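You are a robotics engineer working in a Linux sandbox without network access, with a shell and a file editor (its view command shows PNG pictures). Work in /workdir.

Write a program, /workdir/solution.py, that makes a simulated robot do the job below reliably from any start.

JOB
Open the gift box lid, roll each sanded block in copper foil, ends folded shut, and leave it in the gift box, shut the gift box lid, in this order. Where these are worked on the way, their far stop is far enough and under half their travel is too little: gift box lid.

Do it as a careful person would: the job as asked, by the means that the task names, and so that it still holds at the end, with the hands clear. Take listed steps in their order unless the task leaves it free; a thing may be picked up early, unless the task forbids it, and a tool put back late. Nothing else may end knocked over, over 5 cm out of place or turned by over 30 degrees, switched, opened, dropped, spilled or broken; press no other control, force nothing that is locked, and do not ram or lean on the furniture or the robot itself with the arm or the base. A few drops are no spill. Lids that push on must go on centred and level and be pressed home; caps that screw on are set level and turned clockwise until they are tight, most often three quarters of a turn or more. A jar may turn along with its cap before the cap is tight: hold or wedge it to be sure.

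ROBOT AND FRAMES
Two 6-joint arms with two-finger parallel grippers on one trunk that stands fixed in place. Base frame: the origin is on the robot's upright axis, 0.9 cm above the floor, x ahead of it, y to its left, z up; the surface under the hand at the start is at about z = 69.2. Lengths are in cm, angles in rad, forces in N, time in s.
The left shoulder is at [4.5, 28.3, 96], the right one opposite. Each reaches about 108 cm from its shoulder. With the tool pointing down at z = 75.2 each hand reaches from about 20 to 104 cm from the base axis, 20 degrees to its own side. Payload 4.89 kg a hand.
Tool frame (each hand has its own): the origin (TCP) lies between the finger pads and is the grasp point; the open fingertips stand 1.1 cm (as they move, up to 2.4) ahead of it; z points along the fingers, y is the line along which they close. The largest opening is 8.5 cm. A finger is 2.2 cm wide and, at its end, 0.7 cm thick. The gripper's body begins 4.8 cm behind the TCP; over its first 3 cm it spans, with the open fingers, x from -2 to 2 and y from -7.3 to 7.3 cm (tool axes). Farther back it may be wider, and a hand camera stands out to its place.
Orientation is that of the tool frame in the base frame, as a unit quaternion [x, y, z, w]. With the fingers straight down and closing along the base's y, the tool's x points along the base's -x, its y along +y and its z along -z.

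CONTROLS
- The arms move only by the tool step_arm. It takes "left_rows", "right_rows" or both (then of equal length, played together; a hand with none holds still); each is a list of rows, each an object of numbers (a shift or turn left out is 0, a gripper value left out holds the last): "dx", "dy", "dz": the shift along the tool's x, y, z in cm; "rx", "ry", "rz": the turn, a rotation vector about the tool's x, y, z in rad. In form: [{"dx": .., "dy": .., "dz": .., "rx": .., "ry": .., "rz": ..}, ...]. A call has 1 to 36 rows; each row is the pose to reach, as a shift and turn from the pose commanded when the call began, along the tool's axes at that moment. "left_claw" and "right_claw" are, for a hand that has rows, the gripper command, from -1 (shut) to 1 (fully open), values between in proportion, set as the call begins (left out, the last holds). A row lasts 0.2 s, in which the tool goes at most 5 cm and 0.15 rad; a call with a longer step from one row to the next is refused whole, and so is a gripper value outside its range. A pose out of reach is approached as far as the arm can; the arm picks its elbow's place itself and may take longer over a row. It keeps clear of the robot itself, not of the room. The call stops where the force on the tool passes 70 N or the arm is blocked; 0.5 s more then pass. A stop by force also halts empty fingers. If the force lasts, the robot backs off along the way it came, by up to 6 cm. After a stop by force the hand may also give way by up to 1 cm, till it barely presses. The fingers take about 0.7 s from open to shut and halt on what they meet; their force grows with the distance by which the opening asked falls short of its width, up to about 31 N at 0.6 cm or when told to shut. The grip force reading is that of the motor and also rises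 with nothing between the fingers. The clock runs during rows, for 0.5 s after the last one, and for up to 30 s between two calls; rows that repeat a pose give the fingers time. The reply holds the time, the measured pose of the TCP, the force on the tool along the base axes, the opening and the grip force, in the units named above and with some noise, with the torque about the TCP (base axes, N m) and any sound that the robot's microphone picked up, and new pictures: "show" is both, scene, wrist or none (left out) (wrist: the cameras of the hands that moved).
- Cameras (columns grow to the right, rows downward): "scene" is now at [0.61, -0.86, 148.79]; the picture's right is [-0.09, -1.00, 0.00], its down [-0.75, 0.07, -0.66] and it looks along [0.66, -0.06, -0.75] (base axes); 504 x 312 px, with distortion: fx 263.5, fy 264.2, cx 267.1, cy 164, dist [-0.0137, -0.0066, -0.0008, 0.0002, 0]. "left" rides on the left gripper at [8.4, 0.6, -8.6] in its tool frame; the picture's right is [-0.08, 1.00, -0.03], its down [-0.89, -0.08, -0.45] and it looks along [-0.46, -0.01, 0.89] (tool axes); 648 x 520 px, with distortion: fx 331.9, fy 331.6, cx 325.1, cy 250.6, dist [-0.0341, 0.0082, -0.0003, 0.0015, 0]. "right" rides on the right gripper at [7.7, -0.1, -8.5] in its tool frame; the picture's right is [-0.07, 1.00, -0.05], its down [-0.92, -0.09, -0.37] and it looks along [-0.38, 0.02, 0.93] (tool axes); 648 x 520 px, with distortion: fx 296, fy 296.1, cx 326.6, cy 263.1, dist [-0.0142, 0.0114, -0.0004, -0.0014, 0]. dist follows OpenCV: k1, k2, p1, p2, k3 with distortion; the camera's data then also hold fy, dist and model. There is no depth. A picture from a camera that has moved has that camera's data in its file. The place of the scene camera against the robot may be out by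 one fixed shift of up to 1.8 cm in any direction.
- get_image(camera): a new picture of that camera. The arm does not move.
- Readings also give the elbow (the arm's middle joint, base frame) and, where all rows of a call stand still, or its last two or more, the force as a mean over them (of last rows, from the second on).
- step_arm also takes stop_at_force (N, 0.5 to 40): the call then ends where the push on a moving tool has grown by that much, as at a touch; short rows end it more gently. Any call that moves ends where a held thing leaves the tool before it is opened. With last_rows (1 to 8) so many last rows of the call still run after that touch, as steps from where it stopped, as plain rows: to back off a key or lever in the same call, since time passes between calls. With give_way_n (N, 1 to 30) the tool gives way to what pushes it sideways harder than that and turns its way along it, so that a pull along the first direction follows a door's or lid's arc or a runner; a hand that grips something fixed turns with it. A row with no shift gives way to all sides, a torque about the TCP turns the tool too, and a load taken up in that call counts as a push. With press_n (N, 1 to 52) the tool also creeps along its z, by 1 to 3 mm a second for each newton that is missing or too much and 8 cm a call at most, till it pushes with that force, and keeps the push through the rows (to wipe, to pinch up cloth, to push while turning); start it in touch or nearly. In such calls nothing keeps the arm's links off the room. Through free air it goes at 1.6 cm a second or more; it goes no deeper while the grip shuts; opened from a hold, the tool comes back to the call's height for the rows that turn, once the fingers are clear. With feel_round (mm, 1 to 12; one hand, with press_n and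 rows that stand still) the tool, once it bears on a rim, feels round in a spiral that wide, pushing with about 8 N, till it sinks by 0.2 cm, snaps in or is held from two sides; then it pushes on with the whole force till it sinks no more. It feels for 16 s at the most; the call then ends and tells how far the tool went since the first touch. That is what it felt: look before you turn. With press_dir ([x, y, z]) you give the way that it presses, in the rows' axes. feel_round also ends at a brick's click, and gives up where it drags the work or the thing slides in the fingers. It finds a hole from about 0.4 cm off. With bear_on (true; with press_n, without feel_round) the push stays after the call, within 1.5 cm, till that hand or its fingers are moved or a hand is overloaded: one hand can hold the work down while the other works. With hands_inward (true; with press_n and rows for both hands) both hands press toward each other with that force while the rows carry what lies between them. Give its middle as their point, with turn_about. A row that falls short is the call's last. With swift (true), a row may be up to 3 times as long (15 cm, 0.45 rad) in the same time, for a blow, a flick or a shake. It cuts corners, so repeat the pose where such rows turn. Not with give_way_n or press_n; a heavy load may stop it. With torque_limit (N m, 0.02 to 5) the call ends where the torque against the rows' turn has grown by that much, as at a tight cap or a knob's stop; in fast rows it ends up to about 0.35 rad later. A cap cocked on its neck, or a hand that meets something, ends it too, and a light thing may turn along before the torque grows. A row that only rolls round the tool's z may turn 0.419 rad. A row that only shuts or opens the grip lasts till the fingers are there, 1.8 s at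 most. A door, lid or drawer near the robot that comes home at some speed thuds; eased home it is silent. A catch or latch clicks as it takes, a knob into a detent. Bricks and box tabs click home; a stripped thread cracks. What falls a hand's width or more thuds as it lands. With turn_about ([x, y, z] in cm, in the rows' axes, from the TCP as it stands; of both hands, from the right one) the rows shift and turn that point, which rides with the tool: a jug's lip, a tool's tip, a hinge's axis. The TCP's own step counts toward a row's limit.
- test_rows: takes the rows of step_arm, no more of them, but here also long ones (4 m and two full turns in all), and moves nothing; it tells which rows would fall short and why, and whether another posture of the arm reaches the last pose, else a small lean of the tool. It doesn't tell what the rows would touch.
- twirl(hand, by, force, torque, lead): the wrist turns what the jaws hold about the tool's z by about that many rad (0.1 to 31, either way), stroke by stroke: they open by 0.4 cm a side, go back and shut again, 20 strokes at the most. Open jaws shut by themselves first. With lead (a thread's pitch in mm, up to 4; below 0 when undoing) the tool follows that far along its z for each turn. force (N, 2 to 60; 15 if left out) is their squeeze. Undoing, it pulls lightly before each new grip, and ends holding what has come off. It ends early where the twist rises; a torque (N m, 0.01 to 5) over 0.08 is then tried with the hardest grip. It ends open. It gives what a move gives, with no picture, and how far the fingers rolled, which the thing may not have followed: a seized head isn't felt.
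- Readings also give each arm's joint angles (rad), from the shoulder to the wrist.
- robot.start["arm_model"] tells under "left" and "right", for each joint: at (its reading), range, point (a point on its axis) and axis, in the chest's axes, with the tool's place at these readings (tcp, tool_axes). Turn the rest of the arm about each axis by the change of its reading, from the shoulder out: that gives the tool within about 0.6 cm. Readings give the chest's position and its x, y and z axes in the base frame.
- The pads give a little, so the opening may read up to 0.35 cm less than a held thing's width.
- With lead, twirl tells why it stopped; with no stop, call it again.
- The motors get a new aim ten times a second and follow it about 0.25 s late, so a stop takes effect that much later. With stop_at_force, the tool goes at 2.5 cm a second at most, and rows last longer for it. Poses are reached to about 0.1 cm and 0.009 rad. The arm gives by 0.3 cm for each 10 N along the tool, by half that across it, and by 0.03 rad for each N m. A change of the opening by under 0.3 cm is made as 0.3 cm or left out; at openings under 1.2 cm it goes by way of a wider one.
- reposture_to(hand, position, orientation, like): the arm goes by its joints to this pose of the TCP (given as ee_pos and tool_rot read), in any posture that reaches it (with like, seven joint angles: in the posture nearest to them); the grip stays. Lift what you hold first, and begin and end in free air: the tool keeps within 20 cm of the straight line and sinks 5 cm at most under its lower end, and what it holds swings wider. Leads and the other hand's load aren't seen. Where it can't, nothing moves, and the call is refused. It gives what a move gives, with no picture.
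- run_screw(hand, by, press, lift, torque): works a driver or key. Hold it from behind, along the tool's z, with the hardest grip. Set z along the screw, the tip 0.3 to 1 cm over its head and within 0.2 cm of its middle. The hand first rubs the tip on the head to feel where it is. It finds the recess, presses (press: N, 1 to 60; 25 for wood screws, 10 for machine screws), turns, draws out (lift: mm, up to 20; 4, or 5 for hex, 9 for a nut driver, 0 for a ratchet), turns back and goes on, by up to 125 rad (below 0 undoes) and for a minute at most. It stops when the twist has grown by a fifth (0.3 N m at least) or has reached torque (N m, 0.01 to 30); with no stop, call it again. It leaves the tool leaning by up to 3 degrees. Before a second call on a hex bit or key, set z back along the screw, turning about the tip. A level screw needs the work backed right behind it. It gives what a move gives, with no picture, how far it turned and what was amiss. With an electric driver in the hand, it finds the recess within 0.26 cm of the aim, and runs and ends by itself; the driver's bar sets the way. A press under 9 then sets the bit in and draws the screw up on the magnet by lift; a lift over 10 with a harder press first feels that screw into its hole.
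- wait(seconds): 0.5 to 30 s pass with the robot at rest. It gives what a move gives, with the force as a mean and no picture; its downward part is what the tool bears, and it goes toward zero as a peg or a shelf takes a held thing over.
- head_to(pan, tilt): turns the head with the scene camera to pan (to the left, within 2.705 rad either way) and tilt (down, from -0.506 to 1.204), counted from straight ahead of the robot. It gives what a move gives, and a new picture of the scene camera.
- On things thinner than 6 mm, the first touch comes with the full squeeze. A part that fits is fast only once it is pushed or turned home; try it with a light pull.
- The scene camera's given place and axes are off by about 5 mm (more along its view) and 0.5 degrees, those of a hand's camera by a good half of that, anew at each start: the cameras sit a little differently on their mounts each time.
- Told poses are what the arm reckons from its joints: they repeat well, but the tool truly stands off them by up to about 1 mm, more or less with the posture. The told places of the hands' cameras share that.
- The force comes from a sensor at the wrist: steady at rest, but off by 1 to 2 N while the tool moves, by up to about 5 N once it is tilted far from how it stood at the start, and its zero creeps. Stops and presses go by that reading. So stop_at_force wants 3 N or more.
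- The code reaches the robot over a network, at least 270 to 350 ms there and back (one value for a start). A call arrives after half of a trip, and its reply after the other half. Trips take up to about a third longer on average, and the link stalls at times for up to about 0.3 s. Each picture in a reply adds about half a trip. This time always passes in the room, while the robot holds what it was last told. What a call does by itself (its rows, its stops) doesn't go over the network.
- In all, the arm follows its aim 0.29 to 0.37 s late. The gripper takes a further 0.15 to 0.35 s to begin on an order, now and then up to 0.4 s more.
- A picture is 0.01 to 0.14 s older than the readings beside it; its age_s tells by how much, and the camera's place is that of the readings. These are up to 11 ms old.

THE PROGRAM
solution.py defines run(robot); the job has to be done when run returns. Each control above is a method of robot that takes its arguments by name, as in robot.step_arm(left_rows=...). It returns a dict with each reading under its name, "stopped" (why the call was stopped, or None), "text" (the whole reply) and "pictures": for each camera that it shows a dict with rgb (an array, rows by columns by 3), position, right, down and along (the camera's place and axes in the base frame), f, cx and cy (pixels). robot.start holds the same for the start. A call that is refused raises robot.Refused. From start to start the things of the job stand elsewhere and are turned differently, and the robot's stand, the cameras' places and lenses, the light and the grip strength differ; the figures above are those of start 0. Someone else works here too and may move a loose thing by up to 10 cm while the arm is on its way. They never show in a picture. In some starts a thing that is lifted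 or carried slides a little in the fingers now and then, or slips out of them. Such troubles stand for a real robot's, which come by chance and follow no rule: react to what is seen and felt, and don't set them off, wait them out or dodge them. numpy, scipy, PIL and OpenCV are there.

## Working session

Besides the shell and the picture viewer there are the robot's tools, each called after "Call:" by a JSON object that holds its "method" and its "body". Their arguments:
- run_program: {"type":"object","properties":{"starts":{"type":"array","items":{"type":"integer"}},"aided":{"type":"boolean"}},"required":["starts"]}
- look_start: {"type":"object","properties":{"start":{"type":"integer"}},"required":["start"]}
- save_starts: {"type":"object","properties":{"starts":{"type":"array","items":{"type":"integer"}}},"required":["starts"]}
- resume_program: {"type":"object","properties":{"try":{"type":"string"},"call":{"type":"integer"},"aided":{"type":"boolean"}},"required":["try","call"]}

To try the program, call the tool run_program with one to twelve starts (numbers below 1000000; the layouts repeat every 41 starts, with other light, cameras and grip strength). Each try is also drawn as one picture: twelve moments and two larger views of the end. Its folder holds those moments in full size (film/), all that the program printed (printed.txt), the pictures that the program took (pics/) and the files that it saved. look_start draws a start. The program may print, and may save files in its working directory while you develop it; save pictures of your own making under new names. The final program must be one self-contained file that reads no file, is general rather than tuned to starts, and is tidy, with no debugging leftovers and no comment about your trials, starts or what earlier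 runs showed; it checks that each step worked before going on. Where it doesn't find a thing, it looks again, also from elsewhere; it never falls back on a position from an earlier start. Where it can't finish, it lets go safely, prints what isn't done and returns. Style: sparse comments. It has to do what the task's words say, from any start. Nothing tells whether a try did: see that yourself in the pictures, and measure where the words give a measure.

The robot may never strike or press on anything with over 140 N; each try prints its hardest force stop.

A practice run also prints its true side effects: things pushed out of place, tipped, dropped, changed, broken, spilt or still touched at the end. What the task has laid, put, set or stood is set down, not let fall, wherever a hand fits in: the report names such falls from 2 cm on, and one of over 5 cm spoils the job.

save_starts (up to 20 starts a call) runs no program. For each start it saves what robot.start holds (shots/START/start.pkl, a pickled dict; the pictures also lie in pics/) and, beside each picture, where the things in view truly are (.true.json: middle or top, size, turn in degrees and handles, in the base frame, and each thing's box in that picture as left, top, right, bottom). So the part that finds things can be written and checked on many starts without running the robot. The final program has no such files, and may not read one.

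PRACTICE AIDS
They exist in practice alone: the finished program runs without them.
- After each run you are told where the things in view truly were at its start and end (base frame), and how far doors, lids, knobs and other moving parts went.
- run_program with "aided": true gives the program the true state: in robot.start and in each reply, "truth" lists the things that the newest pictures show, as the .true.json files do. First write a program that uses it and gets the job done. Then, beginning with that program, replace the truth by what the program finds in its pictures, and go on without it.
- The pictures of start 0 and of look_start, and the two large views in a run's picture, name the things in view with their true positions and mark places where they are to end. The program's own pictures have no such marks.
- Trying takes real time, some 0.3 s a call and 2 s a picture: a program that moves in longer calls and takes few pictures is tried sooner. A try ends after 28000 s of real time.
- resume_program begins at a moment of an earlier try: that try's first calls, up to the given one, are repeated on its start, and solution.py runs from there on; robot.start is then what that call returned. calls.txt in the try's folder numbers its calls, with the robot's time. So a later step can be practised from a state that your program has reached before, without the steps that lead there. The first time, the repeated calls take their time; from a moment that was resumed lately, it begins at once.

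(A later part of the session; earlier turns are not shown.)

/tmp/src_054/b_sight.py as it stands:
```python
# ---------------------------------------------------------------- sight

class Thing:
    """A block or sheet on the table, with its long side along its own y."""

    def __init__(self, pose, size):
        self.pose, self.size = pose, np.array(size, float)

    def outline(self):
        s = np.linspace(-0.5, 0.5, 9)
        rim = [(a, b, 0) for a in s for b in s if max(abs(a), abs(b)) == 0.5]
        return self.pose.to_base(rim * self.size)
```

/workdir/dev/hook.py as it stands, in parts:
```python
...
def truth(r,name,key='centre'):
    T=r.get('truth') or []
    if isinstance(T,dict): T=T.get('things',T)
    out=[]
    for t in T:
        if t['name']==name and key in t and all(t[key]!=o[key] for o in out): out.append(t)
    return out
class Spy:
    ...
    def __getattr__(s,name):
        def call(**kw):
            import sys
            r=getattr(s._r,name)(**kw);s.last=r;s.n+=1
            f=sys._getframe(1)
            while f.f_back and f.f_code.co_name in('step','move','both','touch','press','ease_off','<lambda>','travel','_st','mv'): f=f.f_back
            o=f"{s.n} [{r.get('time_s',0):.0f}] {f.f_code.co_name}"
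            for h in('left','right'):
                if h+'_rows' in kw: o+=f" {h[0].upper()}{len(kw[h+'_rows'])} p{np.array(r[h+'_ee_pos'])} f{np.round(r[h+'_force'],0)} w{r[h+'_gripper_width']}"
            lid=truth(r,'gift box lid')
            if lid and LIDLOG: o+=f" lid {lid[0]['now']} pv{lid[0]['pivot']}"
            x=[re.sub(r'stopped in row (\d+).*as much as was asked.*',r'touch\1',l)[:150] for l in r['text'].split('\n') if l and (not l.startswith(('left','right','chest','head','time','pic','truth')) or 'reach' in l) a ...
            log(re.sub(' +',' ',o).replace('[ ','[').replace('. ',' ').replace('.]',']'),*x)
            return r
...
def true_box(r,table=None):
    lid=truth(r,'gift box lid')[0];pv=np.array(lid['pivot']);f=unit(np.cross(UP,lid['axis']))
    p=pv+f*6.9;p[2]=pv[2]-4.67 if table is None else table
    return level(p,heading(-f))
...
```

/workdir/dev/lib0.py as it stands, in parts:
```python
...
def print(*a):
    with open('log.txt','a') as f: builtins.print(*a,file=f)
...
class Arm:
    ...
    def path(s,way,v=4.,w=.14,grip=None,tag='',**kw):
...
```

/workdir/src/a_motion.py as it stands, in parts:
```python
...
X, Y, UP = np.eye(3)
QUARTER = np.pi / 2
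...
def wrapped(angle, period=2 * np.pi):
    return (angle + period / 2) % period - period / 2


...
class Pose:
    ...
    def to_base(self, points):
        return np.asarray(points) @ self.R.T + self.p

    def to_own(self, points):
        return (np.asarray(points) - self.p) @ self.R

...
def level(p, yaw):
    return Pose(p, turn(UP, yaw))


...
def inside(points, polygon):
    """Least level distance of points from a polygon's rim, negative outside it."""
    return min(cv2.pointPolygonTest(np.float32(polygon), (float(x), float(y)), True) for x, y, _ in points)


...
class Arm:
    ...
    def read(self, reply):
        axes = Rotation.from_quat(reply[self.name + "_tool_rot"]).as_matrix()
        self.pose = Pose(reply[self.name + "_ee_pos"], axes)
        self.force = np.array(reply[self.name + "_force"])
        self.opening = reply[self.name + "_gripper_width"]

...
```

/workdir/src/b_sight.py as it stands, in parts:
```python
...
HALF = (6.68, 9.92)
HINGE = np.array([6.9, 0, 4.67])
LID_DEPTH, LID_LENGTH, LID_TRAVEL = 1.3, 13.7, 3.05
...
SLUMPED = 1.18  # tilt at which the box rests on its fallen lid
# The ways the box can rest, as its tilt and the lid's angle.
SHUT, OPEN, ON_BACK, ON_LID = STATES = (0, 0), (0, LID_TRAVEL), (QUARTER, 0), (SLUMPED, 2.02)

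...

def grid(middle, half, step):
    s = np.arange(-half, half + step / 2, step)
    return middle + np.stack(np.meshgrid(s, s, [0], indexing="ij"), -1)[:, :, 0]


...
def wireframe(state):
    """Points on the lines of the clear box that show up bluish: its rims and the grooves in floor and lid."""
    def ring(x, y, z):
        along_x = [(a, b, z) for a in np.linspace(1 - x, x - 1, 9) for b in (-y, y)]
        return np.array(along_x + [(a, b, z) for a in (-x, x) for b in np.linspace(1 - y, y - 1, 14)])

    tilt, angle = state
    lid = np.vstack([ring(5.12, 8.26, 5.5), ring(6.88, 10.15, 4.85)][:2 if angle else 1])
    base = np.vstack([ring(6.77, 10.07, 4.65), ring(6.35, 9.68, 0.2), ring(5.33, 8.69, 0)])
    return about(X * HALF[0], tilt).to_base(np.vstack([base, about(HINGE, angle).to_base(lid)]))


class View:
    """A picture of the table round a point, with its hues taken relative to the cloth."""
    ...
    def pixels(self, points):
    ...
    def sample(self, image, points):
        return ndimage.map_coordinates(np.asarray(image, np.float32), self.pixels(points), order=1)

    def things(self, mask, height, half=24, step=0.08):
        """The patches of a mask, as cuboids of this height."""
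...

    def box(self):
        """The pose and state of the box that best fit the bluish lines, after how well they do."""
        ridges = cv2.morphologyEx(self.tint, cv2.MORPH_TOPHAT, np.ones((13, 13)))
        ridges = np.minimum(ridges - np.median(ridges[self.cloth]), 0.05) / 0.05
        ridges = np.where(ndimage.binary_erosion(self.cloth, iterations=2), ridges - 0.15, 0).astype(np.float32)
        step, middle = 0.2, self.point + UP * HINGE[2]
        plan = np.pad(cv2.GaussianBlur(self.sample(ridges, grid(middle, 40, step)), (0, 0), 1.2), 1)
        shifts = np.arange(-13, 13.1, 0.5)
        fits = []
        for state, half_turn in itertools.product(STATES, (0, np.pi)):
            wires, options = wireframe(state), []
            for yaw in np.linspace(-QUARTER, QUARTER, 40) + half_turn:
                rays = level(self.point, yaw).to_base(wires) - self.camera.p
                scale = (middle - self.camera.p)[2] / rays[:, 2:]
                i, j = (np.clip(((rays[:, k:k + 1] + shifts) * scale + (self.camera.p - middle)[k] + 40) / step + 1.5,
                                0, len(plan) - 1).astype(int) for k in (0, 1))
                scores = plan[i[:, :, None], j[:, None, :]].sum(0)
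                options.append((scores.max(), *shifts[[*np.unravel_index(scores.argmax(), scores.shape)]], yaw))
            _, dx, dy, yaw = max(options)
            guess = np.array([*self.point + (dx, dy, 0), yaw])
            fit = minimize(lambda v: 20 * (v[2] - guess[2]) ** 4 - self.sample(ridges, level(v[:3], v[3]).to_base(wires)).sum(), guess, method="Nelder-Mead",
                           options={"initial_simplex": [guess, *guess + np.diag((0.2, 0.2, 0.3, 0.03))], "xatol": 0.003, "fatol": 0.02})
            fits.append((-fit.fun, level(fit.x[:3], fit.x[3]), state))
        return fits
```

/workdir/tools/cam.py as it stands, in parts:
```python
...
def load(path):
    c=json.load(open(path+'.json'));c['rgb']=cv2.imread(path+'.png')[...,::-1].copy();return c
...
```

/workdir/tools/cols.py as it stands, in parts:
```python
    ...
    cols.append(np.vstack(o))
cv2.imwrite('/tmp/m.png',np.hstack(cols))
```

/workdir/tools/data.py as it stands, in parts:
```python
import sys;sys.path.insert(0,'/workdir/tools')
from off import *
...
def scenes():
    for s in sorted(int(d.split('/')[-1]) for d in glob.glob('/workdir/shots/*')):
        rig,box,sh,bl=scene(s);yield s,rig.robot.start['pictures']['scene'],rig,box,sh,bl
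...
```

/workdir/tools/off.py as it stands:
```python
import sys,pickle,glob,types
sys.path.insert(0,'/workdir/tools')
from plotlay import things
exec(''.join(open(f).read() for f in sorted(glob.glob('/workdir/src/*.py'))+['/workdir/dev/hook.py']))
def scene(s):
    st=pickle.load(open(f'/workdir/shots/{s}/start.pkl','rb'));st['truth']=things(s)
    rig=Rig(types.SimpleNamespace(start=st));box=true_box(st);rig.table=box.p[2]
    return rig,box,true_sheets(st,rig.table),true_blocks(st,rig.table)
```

```bash
cd /workdir && cat > /tmp/v10.py <<'E'
import sys;sys.path.insert(0,'/workdir/tools')
from data import *
D={d[0]:d for d in pickle.load(open('/tmp/cal.pkl','rb'))};out=pickle.load(open('/tmp/box.pkl','rb'));ims=[];seen=set()
for o in sorted(out,key=lambda o:o[4]):
    key=o[0].split('/')[0][4:],o[1]>90
    if o[4]<70: print(o[0][1:-4].replace('_start',':'),int(o[1]),o[3],int(o[4]),np.round(o[7:9],1),end='; ')
    if key in seen or len(ims)>=6: continue
    seen.add(key);f,c,T,pt=D[o[0]];v=View(c,pt)
    t=np.dstack([np.clip(v.blue*1200+70,0,255).astype(np.uint8)]*3);t[~v.cloth,0]=0;t[~v.cloth,1]//=2
    ims.append(np.vstack([c['rgb'][40:440,170:490,::-1],t[40:440,170:490]]))
cv2.imwrite('/tmp/m.png',np.hstack(ims))
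E
python3 /tmp/v10.py
```

```text
54:35/s02 0 3 35 [-12.5   1.3]; 53:35/s02 0 3 39 [-12.6   1.2]; 53:5/s05 115 1 40 [13.3  1.6]; 53:6/s04 2 1 41 [ 1.5 -0. ]; 53:35/s21 175 1 43 [-0.   0.1]; 53:35/s18 175 1 45 [-0.1 -0.5]; 53:35/s19 175 1 45 [-0.2 -1. ]; 53:35/s20 175 2 47 [-13.2  -0.4]; 53:35/s17 175 3 53 [-1.   0.6]; 54:4/s12 2 0 54 [ 0.1 -0.1]; 53:6/s03 2 0 56 [-0.5 -0.8]; 53:5/s21 2 0 56 [ 0.  -0.1]; 53:6/s05 2 0 57 [-0.7 -1. ]; 53:38/s06 2 0 57 [ 0.1 -0.1]; 53:38/s05 2 0 58 [ 0.2 -0.1]; 53:38/s04 2 0 58 [ 0.1 -0.1]; 53:38/s03 2 0 58 [ 0.2 -0.1]; 53:6/s06 2 0 59 [-0.6 -0.8]; 53:38/s07 2 0 59 [ 0.1 -0.1]; 53:6/s07 2 0 60 [-0.6 -0.8]; 53:35/s07 115 3 61 [-4.3  0.5]; 53:5/s22 0 0 63 [-0.  -0.1]; 
```

View /tmp/m.png

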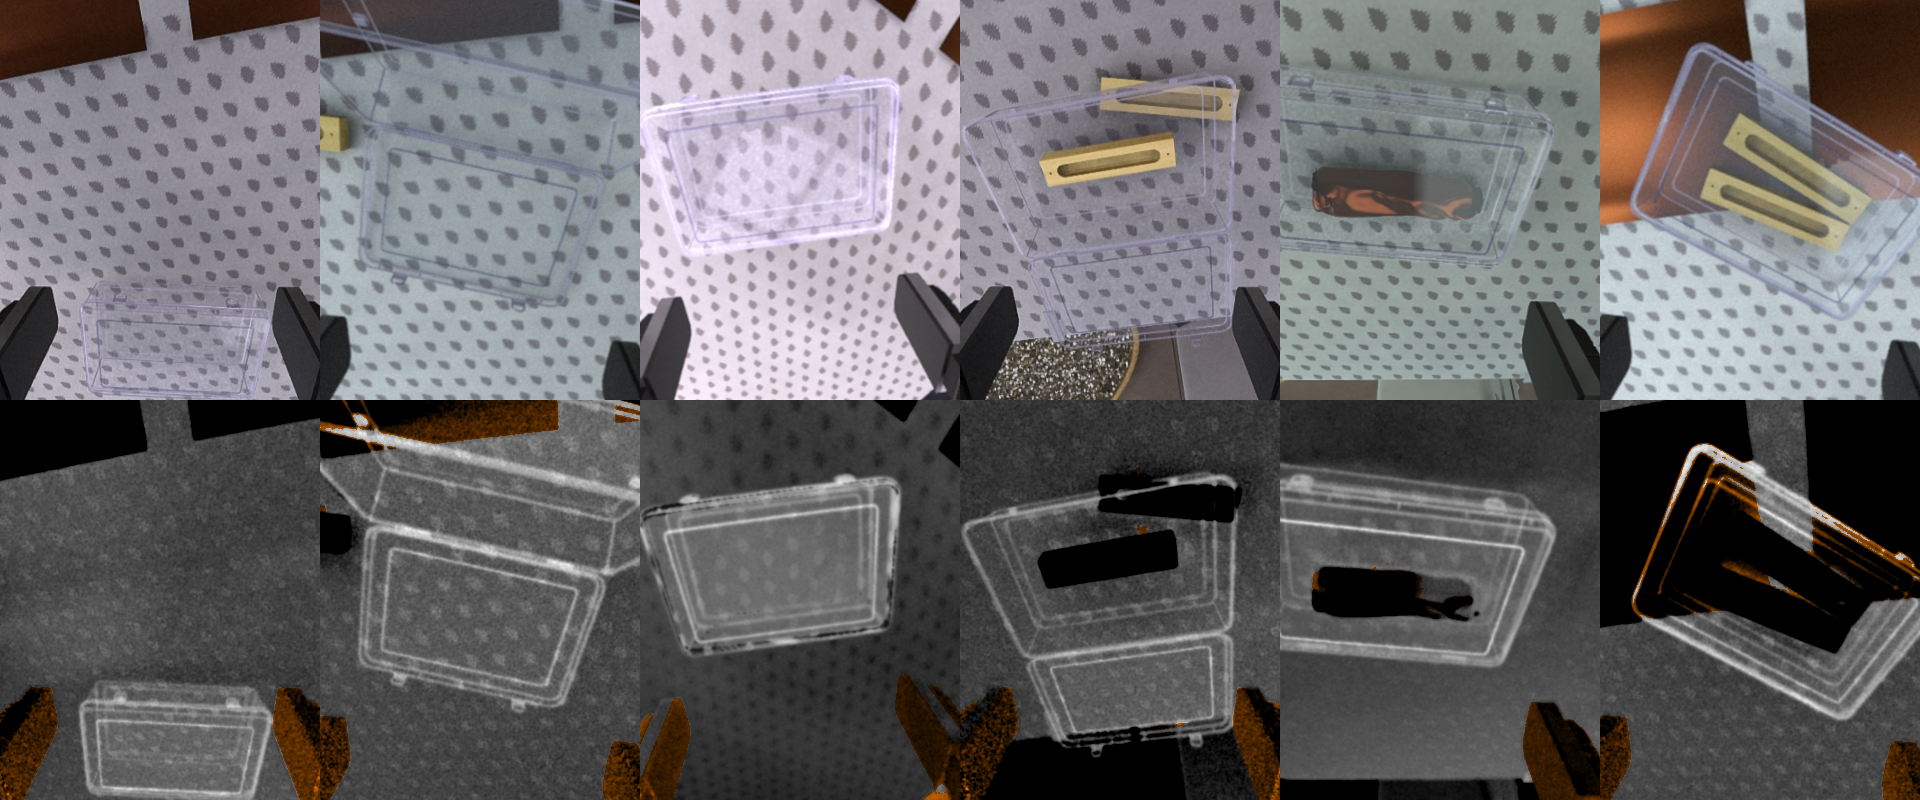

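```bash
cd /workdir && python3 - <<'E'
s=open('src/b_sight.py').read()
s=s.replace("SHUT, OPEN, ON_BACK, ON_LID = STATES = (0, 0), (0, LID_TRAVEL), (QUARTER, 0), (SLUMPED, 2.02)","SHUT, AJAR, OPEN, ON_BACK, ON_LID = STATES = (0, 0), (0, 0.05), (0, LID_TRAVEL), (QUARTER, 0), (SLUMPED, 2.02)")
s=s.replace("[:2 if angle else 1]","[:2 if angle > 1 else 1]")
a=s.index('    def box(self):')
s=s[:a]+'''    def lines(self):
        """How much each pixel looks like a line of the box. Where the blue is burnt out, brightness has to do."""
        tinted, bright = (cv2.morphologyEx(image, cv2.MORPH_TOPHAT, np.ones((13, 13)))
                          for image in (self.tint, self.light))
        lines = tinted - np.median(tinted[self.cloth]) + 0.5 * bright * (self.picture["rgb"][..., 2] > 252)
        return np.float32(ndimage.binary_erosion(self.cloth, iterations=2) * (np.minimum(lines / 0.05, 1) - 0.15))

    def match(self, lines, wires, yaws):
        """The level pose near the point in which the wires best lie on the lines, after how well they do."""
        step, half, middle = 0.2, 40, self.point + UP * HINGE[2]
        plan = np.pad(cv2.GaussianBlur(self.sample(lines, grid(middle, half, step)), (0, 0), 1.2), 1)
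        shifts, corner, options = np.arange(-13, 13.1, 0.5), middle - self.camera.p - (half, half, 0), []
        for yaw in yaws:
            rays = level(self.point, yaw).to_base(wires) - self.camera.p
            cells = ((rays[:, :2, None] + shifts) * corner[2] / rays[:, 2:, None] - corner[:2, None]) / step
            cells = np.clip(cells + 1.5, 0, len(plan) - 1).astype(int)
            scores = plan[cells[:, 0, :, None], cells[:, 1, None, :]].sum(0)
            options.append((scores.max(), *shifts[[*np.unravel_index(scores.argmax(), scores.shape)]], 0, yaw))

        def misfit(v):
            return 20 * v[2] ** 4 - self.sample(lines, level(self.point + v[:3], v[3]).to_base(wires)).sum()

        guess = np.array(max(options)[1:])
        simplex = [guess, *guess + np.diag((0.2, 0.2, 0.3, 0.03))]
        fit = minimize(misfit, guess, method="Nelder-Mead", tol=0.005, options={"initial_simplex": simplex})
        return -fit.fun, level(self.point + (*fit.x[:2], 0), fit.x[3])

    def tabs(self, box):
        """How clearly the lid's two tabs show at the front of a box in this pose."""
        spots = np.array(list(itertools.product([-7.15], (-6.3, -5.9, -5.5, 5.5, 5.9, 6.3), (3.4, 4, 4.6))))
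        tints = [self.sample(self.tint, box.to_base(spots + Y * aside)).mean() for aside in (-1.8, 0, 1.8)]
        return tints[1] - (tints[0] + tints[2]) / 2

    def box(self):
        lines, yaws = self.lines(), np.linspace(-QUARTER, QUARTER, 40)
        fits = [(*self.match(lines, wireframe(state), yaws + half_turn), state)
                for state in STATES for half_turn in (0, np.pi)]
        self.fits = fits
        score, pose, state = max(fits, key=lambda fit: fit[0])
        if state in (SHUT, AJAR):
            pose = max(pose, pose * level((0, 0, 0), np.pi), key=self.tabs)
        return [Box(pose, state)] if score > 40 else []

'''
s=s.replace('''def grid(''','''class Box(Thing):
    def __init__(self, pose, state):
        super().__init__(pose, (2 * HALF[0], 2 * HALF[1], HINGE[2]))
        self.state = state


def grid(''',1)
open('src/b_sight.py','w').write(s)
E
cat > /tmp/v7.py <<'E'
import sys;sys.path.insert(0,'/workdir/tools')
from data import *
R={}
for f,c,T,pt in pickle.load(open('/tmp/cal.pkl','rb')):
    b=true_box(T,pt[2]);lid=truth(T,'gift box lid')[0];dz=lid['pivot'][2]-4.67-pt[2]
    v=View(c,b.p+(2,-3,0));B=v.box();sc=[max(a[0] for a in v.fits if a[2]==st) for st in STATES]
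    ts=0 if lid['now']<1 else 1 if lid['now']<10 else 2 if lid['now']>170 else 4
    if not B: print(f,'none',ts,np.array(sc));continue
    e=np.r_[b.to_own(B[0].pose.p)[:2],wrapped(B[0].pose.yaw-b.yaw)]
    if STATES.index(B[0].state)!=ts or abs(e).max()>.35: print(f,ts,np.round(sc),e)
    else: R.setdefault(ts,[]).append([sc[ts],sc[ts]-sorted(sc)[-2],*e])
for k,a in R.items():print(k,len(a));print(np.percentile(a,[0,50,100],axis=0))
E
python3 /tmp/v7.py
```

```text
053_start35/s07_box 4 [23. 20. 22. 15. 78.] [-4.3  -0.07 -0.  ]
053_start35/s12_box 4 [23. 24. 16. 24. 83.] [-4.31 -0.04 -0.01]
053_start35/s17_box 2 [34. 34. 46. 18. 55.] [-1.05  0.2  -0.  ]
053_start35/s18_box 2 [33. 33. 46. 31. 43.] [-0.09 -0.56  0.02]
053_start35/s19_box 2 [18. 32. 45. 21. 40.] [-0.22 -0.92 -0.01]
053_start35/s21_box 2 [21. 20. 44. 25. 40.] [15.89 -0.01 -3.13]
053_start5/s05_box 4 [37. 36. 40. 34. 89.] [-4.15 -0.2   0.01]
053_start6/s01_box 0 [103. 106.  77.  35.  44.] [-0.39  1.05 -3.14]
053_start6/s02_box 0 [94. 93. 66. 23. 32.] [-0.61 -0.97  0.  ]
053_start6/s03_box 1 [106. 113.  81.  77. 110.] [-0.63 -0.88  0.01]
053_start6/s04_box 1 [81. 92. 63. 40. 37.] [-0.67 -0.97  0.  ]
053_start6/s05_box 1 [73. 85. 49. 34. 36.] [-0.79 -0.94  0.01]
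053_start6/s06_box 1 [83. 93. 64. 45. 37.] [-0.77 -0.89  0.01]
053_start6/s07_box 1 [86. 94. 65. 48. 36.] [-0.71 -0.95  0.01]
0 37
[[ 63.07   1.58  -0.18  -0.17  -0.01]
 [102.93   6.41   0.    -0.04  -0.  ]
 [122.08  13.37   0.17   0.08   0.01]]
1 27
[[ 62.13   3.69  -0.17  -0.16  -0.01]
 [ 92.31   8.15   0.    -0.03  -0.  ]
 [105.69  23.1    0.12   0.07   0.01]]
2 21
[[ 48.09   6.88  -0.15  -0.13  -0.04]
 [126.89  57.64  -0.    -0.03  -0.  ]
 [155.11  69.04   0.12   0.13   0.01]]
```

```bash
cd /workdir && cat > /tmp/v11.py <<'E'
import sys;sys.path.insert(0,'/workdir/tools')
from data import *
L=[]
for s,c,rig,box,sh,bl in scenes():
    for k,p in rig.robot.start['pictures'].items():
        pt=box.p if k=='scene' else np.array([*rig.robot.start[k+'_ee_pos'][:2],rig.table])+X*8
        v=View(p,pt);G=grid(pt,20,.5);cl=v.sample(v.cloth,G)>.5
        L.append((round(float((v.sample(p['rgb'][...,2]>252,G)[cl]).mean()),2),s,k,int(np.median(v.sample(p['rgb'][...,2],G)[cl]))))
L.sort(reverse=True);print(L[:16],min(l[3] for l in L))
ims=[]
for f,c,T,pt in pickle.load(open('/tmp/cal.pkl','rb')):
    if f in('053_start6/s01_box','053_start6/s03_box'):
        v=View(c,pt);ims.append(np.vstack([c['rgb'][20:400,100:560,::-1],np.dstack([np.uint8((v.lines()[20:400,100:560]+.3).clip(0)*220)]*3)]))
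for _,s,k,_ in [l for l in L if l[2]!='scene'][:2]:
    rig,box,_,_=scene(s);c=rig.robot.start['pictures'][k];v=View(c,box.p);sl=np.s_[100:480,0:460] if k=='left' else np.s_[100:480,188:648]
    ims.append(np.vstack([c['rgb'][sl][...,::-1],np.dstack([np.uint8((v.lines()[sl]+.3).clip(0)*220)]*3)]))
cv2.imwrite('/tmp/m.png',np.hstack(ims))
E
python3 /tmp/v11.py
```

```text
[(0.76, 16, 'right', 254), (0.59, 15, 'right', 253), (0.5, 5, 'scene', 249), (0.49, 29, 'left', 249), (0.41, 8, 'left', 250), (0.34, 3, 'scene', 238), (0.18, 14, 'scene', 231), (0.05, 36, 'scene', 229), (0.04, 6, 'right', 225), (0.02, 250, 'left', 227), (0.02, 2, 'left', 196), (0.01, 209, 'scene', 224), (0.01, 38, 'left', 217), (0.01, 26, 'scene', 228), (0.0, 291, 'scene', 227), (0.0, 291, 'right', 238)] 132
```

View /tmp/m.png

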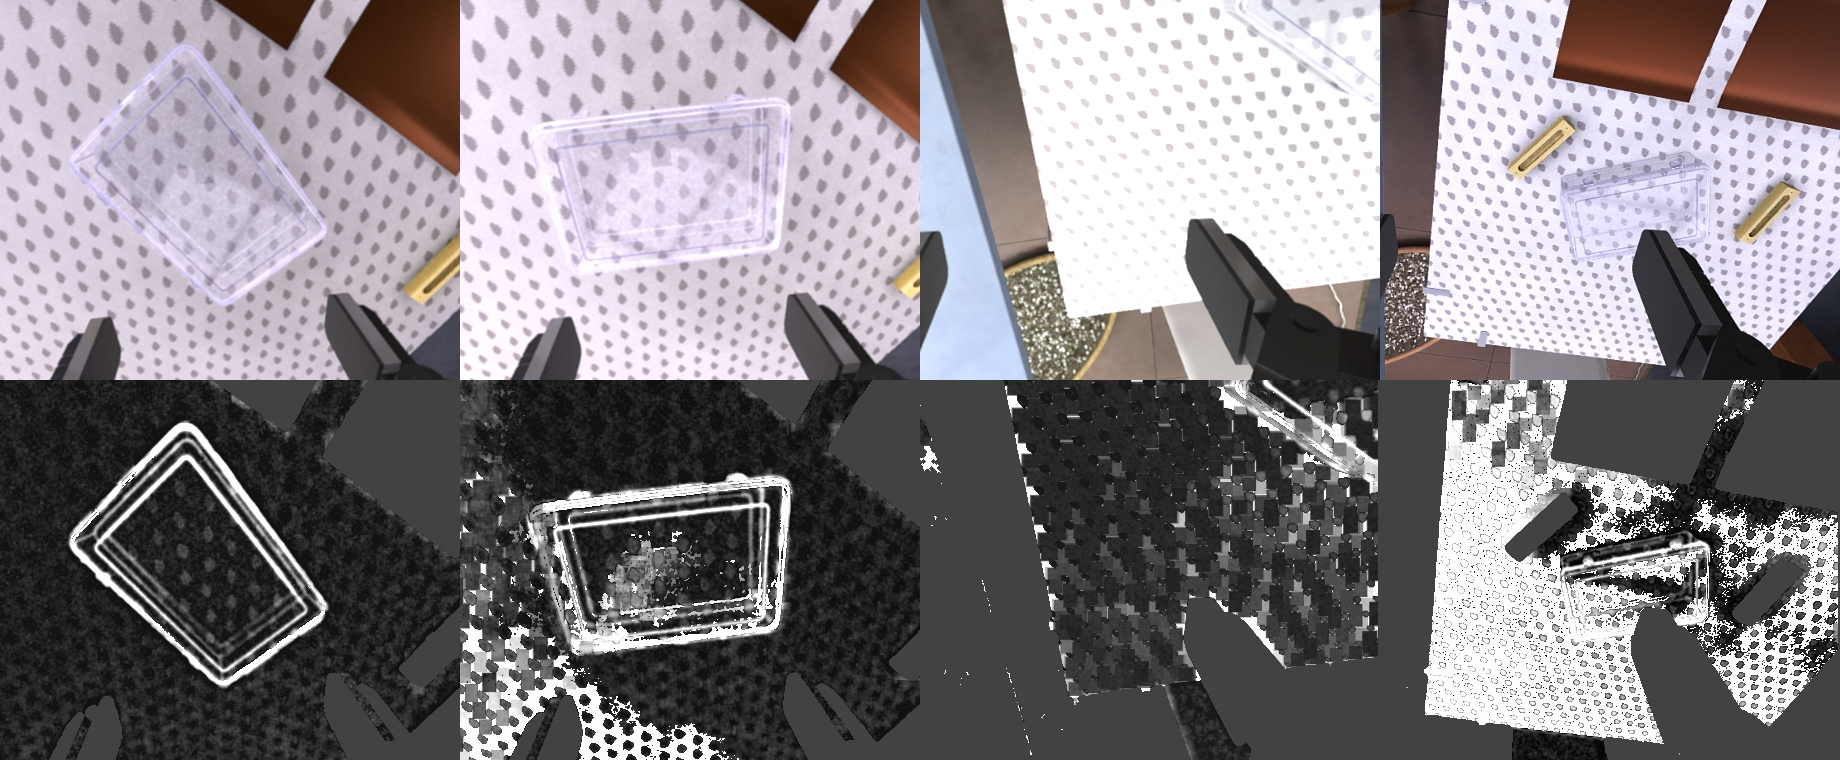

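```bash
cd /workdir && python3 - <<'E'
s=open('src/b_sight.py').read()
a=s.index('    def lines(self):');b=s.index('    def match(')
s=s[:a]+'''    def lines(self):
        """How much each pixel looks like a line of the box."""
        lines = cv2.morphologyEx(self.tint, cv2.MORPH_TOPHAT, np.ones((13, 13)))
        lines = np.minimum((lines - np.median(lines[self.cloth])) / 0.05, 1) - 0.15
        return np.float32(lines * ndimage.binary_erosion(self.cloth, iterations=2))

'''+s[b:]
s+='''    def table_top(self):
        """The outline of the dotted cloth, and the most bluish place on it."""
        points = grid(self.point, 65, 0.5)
        cloth, light, tint = (self.sample(image, points) for image in (self.cloth, self.light, self.tint))
        plain = ndimage.binary_erosion(cloth > 0.9)
        dotted = plain & (ndimage.morphological_gradient(light, 7) > 0.12)
        top = ndimage.binary_fill_holes(ndimage.binary_closing(dotted, iterations=3))
        top = ndimage.binary_opening(top, np.ones((15, 15)))
        rim = max(cv2.findContours(np.uint8(top), cv2.RETR_EXTERNAL, cv2.CHAIN_APPROX_SIMPLE)[0],
                  key=cv2.contourArea, default=np.zeros((1, 1, 2), np.int32))
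        rim = cv2.convexHull(rim)[:, 0]
        weight = np.float32(plain & ndimage.binary_erosion(top, iterations=6))
        near, far = (ndimage.uniform_filter(tint * weight, n) / np.maximum(ndimage.uniform_filter(weight, n), least)
                     for n, least in ((25, 0.8), (71, 0.01)))
        bluish = (near - far) * (ndimage.uniform_filter(weight, 25) > 0.6)
        return points[rim[:, 1], rim[:, 0], :2], points.reshape(-1, 3)[bluish.argmax()]

'''
open('src/b_sight.py','w').write(s)
E
cat > /tmp/v12.py <<'E'
import sys;sys.path.insert(0,'/workdir/tools')
from data import *
ims=[];E=[]
for s,c,rig,box,sh,bl in scenes():
    v=View(c,np.array([70,0,69.5]));top,b=v.table_top()
    S=[t for t in v.things(v.copper,.1,60,.2) if inside([t.pose.p],top)>0 and t.size[1]>4]
    B=[t for t in v.things(v.wood,1.8,60,.2) if inside([t.pose.p],top)>0 and t.size[1]>4]
    e=[max(min(np.linalg.norm((t.pose.p-u.pose.p)[:2]) for t in F) for u in G) for F,G in((S,sh),(B,bl))]
    eb=np.linalg.norm((b-box.p)[:2]);area=cv2.contourArea(np.float32(top))/81/74
    E.append([*e,eb,*(b-box.p)[:2],area,*S[0].size[:2],*B[0].size[:2],*B[-1].size[:2]])
    if len(S)!=2 or len(B)!=2 or eb>7 or max(e)>4 or abs(area-1)>.13:
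        print(s,len(S),len(B),np.array([*e,eb,area]))
        im=c['rgb'][...,::-1].copy();cv2.polylines(im,[v.pixels(np.c_[top,np.full(len(top),69.5)])[::-1].T.astype(np.int32)],1,(0,255,0));cv2.circle(im,tuple(v.pixels(b)[::-1].astype(int).tolist()),4,(0,0,255));ims.append(im[40:290,100:420])
print(np.percentile(E,[0,50,100],axis=0))
ims=ims[:12]
while len(ims)%6:ims.append(ims[0]*0)
if ims:cv2.imwrite('/tmp/m.png',np.vstack([np.hstack(ims[i:i+6]) for i in range(0,len(ims),6)]))
E
python3 /tmp/v12.py
```

```text
2 2 2 [2.31 2.84 5.98 1.14]Traceback (most recent call last):
  File "/tmp/v12.py", line 8, in <module>
    e=[max(min(np.linalg.norm((t.pose.p-u.pose.p)[:2]) for t in F) for u in G) for F,G in((S,sh),(B,bl))]
       ~~~^^^^^^^^^^^^^^^^^^^^^^^^^^^^^^^^^^^^^^^^^^^^^^^^^^^^^^^^^^^^^^^^^^^^
  File "/tmp/v12.py", line 8, in <genexpr>
    e=[max(min(np.linalg.norm((t.pose.p-u.pose.p)[:2]) for t in F) for u in G) for F,G in((S,sh),(B,bl))]
           ~~~^^^^^^^^^^^^^^^^^^^^^^^^^^^^^^^^^^^^^^^^^^^^^^^^^^^^
ValueError: min() iterable argument is empty
```

```bash
cd /workdir && sed -i 's/min(np.linalg.norm((t.pose.p-u.pose.p)\[:2\]) for t in F)/min([np.linalg.norm((t.pose.p-u.pose.p)[:2]) for t in F]+[99])/; s/    E.append/    if B and S:E.append/' /tmp/v12.py && python3 /tmp/v12.py
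```

```text
2 2 2 [2.31 2.84 5.98 1.14]
5 2 0 [ 2.5  99.   70.04  0.39]
6 2 2 [2.47 3.17 2.55 0.77]
7 2 2 [ 1.36  1.71 11.25  0.99]
8 2 3 [1.68 2.54 7.74 1.04]
10 2 2 [ 0.25  0.46 10.44  0.65]
11 2 2 [0.51 0.59 7.14 1.04]
13 2 2 [2.94 3.09 2.55 0.73]
14 2 2 [1.63 1.86 7.05 0.99]
16 2 3 [0.98 1.37 1.53 1.25]
17 2 2 [3.48 4.17 5.03 0.62]
18 2 2 [2.59 3.16 6.65 0.83]
19 2 2 [2.24 2.81 9.   1.02]
21 2 2 [ 2.34  3.01 10.75  0.89]
23 2 2 [ 0.88  1.03 10.52  1.05]
24 2 2 [1.02 1.44 4.66 1.14]
25 2 2 [1.84 1.79 1.22 0.57]
26 2 2 [3.22 4.13 9.73 1.03]
27 2 2 [ 2.74  2.94 14.69  1.06]
30 2 2 [1.46 1.74 5.7  0.64]
31 2 2 [ 1.7   2.59 13.88  1.06]
32 2 2 [1.03 1.63 9.64 0.99]
34 2 2 [1.85 1.92 1.48 0.64]
35 2 2 [ 0.67  1.16 79.76  1.32]
36 2 3 [1.45 1.69 1.79 1.12]
39 2 2 [3.41 4.25 3.51 0.78]
40 2 3 [0.52 0.55 5.96 0.94]
168 2 2 [1.18 1.67 4.09 0.76]
[[ 0.25  0.29  0.67 -5.67 -6.49  0.57 16.13 18.43  2.36 10.06  2.03 10.17]
 [ 1.63  1.79  5.3   3.27 -2.39  1.02 17.04 19.09  3.25 12.11  3.11 12.09]
 [ 3.48  4.25 79.76 71.79 34.76  1.32 17.85 19.97 27.02 44.88  3.64 13.24]]
```

View /tmp/m.png

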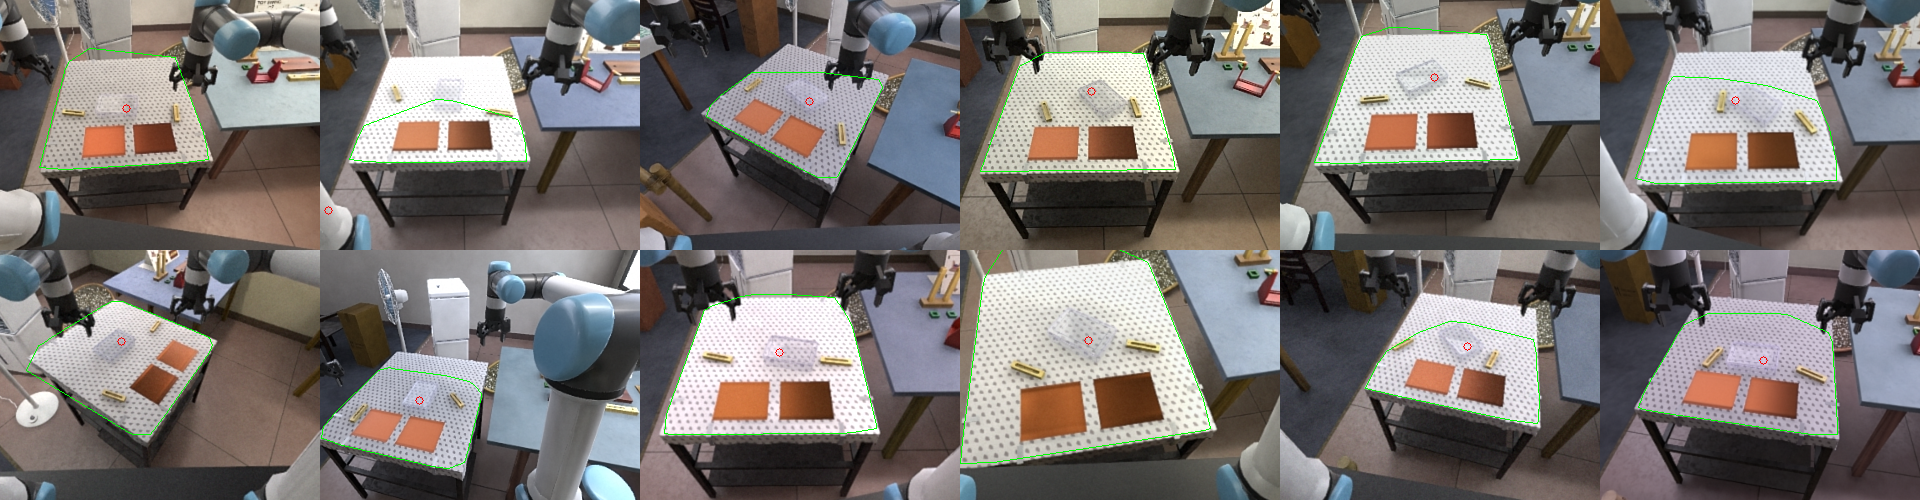

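```bash
cd /workdir && python3 - <<'E'
s=open('src/b_sight.py').read()
a=s.index('    def table_top(self):')
s=s[:a]+'''    def table_top(self):
        """The corners of the cloth, and the most bluish place on it."""
        points = grid(self.point, 65, 0.5)
        cloth = self.sample(self.cloth & (self.light > -0.45), points) > 0.9
        top = ndimage.binary_fill_holes(ndimage.binary_closing(cloth, iterations=4))
        depth = ndimage.distance_transform_edt(top)
        body = points[ndimage.distance_transform_edt(depth < 0.7 * depth.max()) <= 0.7 * depth.max()]
        frame = level(self.point, np.radians(cv2.minAreaRect(np.float32(body[:, :2]))[2]))
        (x0, y0, _), (x1, y1, _) = np.percentile(frame.to_own(body), (0.3, 99.7), axis=0)
        weight = 1.0 * (ndimage.binary_erosion(cloth, iterations=2) & (depth > 8))
        tint = self.sample(self.tint, points + UP * 3)
        tint -= ndimage.gaussian_filter(tint * weight, 24) / (ndimage.gaussian_filter(weight, 24) + 1e-6)
        bluish = ndimage.gaussian_filter(tint * weight, 10) * (depth > 18)
        return (frame.to_base([(x0, y0, 0), (x1, y0, 0), (x1, y1, 0), (x0, y1, 0)])[:, :2],
                points.reshape(-1, 3)[bluish.argmax()])

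'''
open('src/b_sight.py','w').write(s)
s=open('/tmp/v12.py').read()
s=s.replace("area=cv2.contourArea(np.float32(top))/81/74","F=level((S[0].pose.p+S[1].pose.p)/2,sh[0].pose.yaw);area=max(np.linalg.norm(top-q[:2],axis=1).min() for q in F.to_base([(-14,-36,0),(67,-36,0),(67,38,0),(-14,38,0)]))").replace("abs(area-1)>.13","area>9").replace("max(e)>4","max(e)>5").replace("and t.size[1]>4]\n    e","and 8<t.size[1]<16]\n    e").replace("print(s,len(S)","if len(ims)<12:print(s,len(S)")
open('/tmp/v12.py','w').write(s)
E
python3 /tmp/v12.py
```

```text
1 2 2 [2.89 3.49 7.68 6.93]
6 2 2 [2.47 3.17 7.2  9.82]
7 2 2 [1.36 1.71 7.2  1.74]
11 2 2 [ 0.51  0.59  1.24 10.76]
13 2 2 [2.94 3.09 8.08 5.18]
17 2 2 [ 3.48  4.17 11.28  1.29]
18 2 2 [2.59 3.16 7.21 0.73]
21 2 2 [2.34 3.01 7.99 5.39]
26 2 2 [ 3.22  4.13 34.15  6.01]
27 2 2 [2.74 2.94 9.53 1.75]
30 2 2 [1.46 1.74 8.66 3.26]
31 2 2 [1.7  2.59 8.03 7.08]
[[  0.25   0.29   0.59  -2.51 -15.62   0.62  16.13  18.43   1.11   8.12   2.03  10.17]
 [  1.66   1.83   4.01   3.28   0.07   3.79  17.04  19.07   3.12  11.9    3.11  12.11]
 [  3.48   4.25  34.15  30.37   4.42  10.76  17.85  19.97   3.71  13.47   3.64  13.24]]
```

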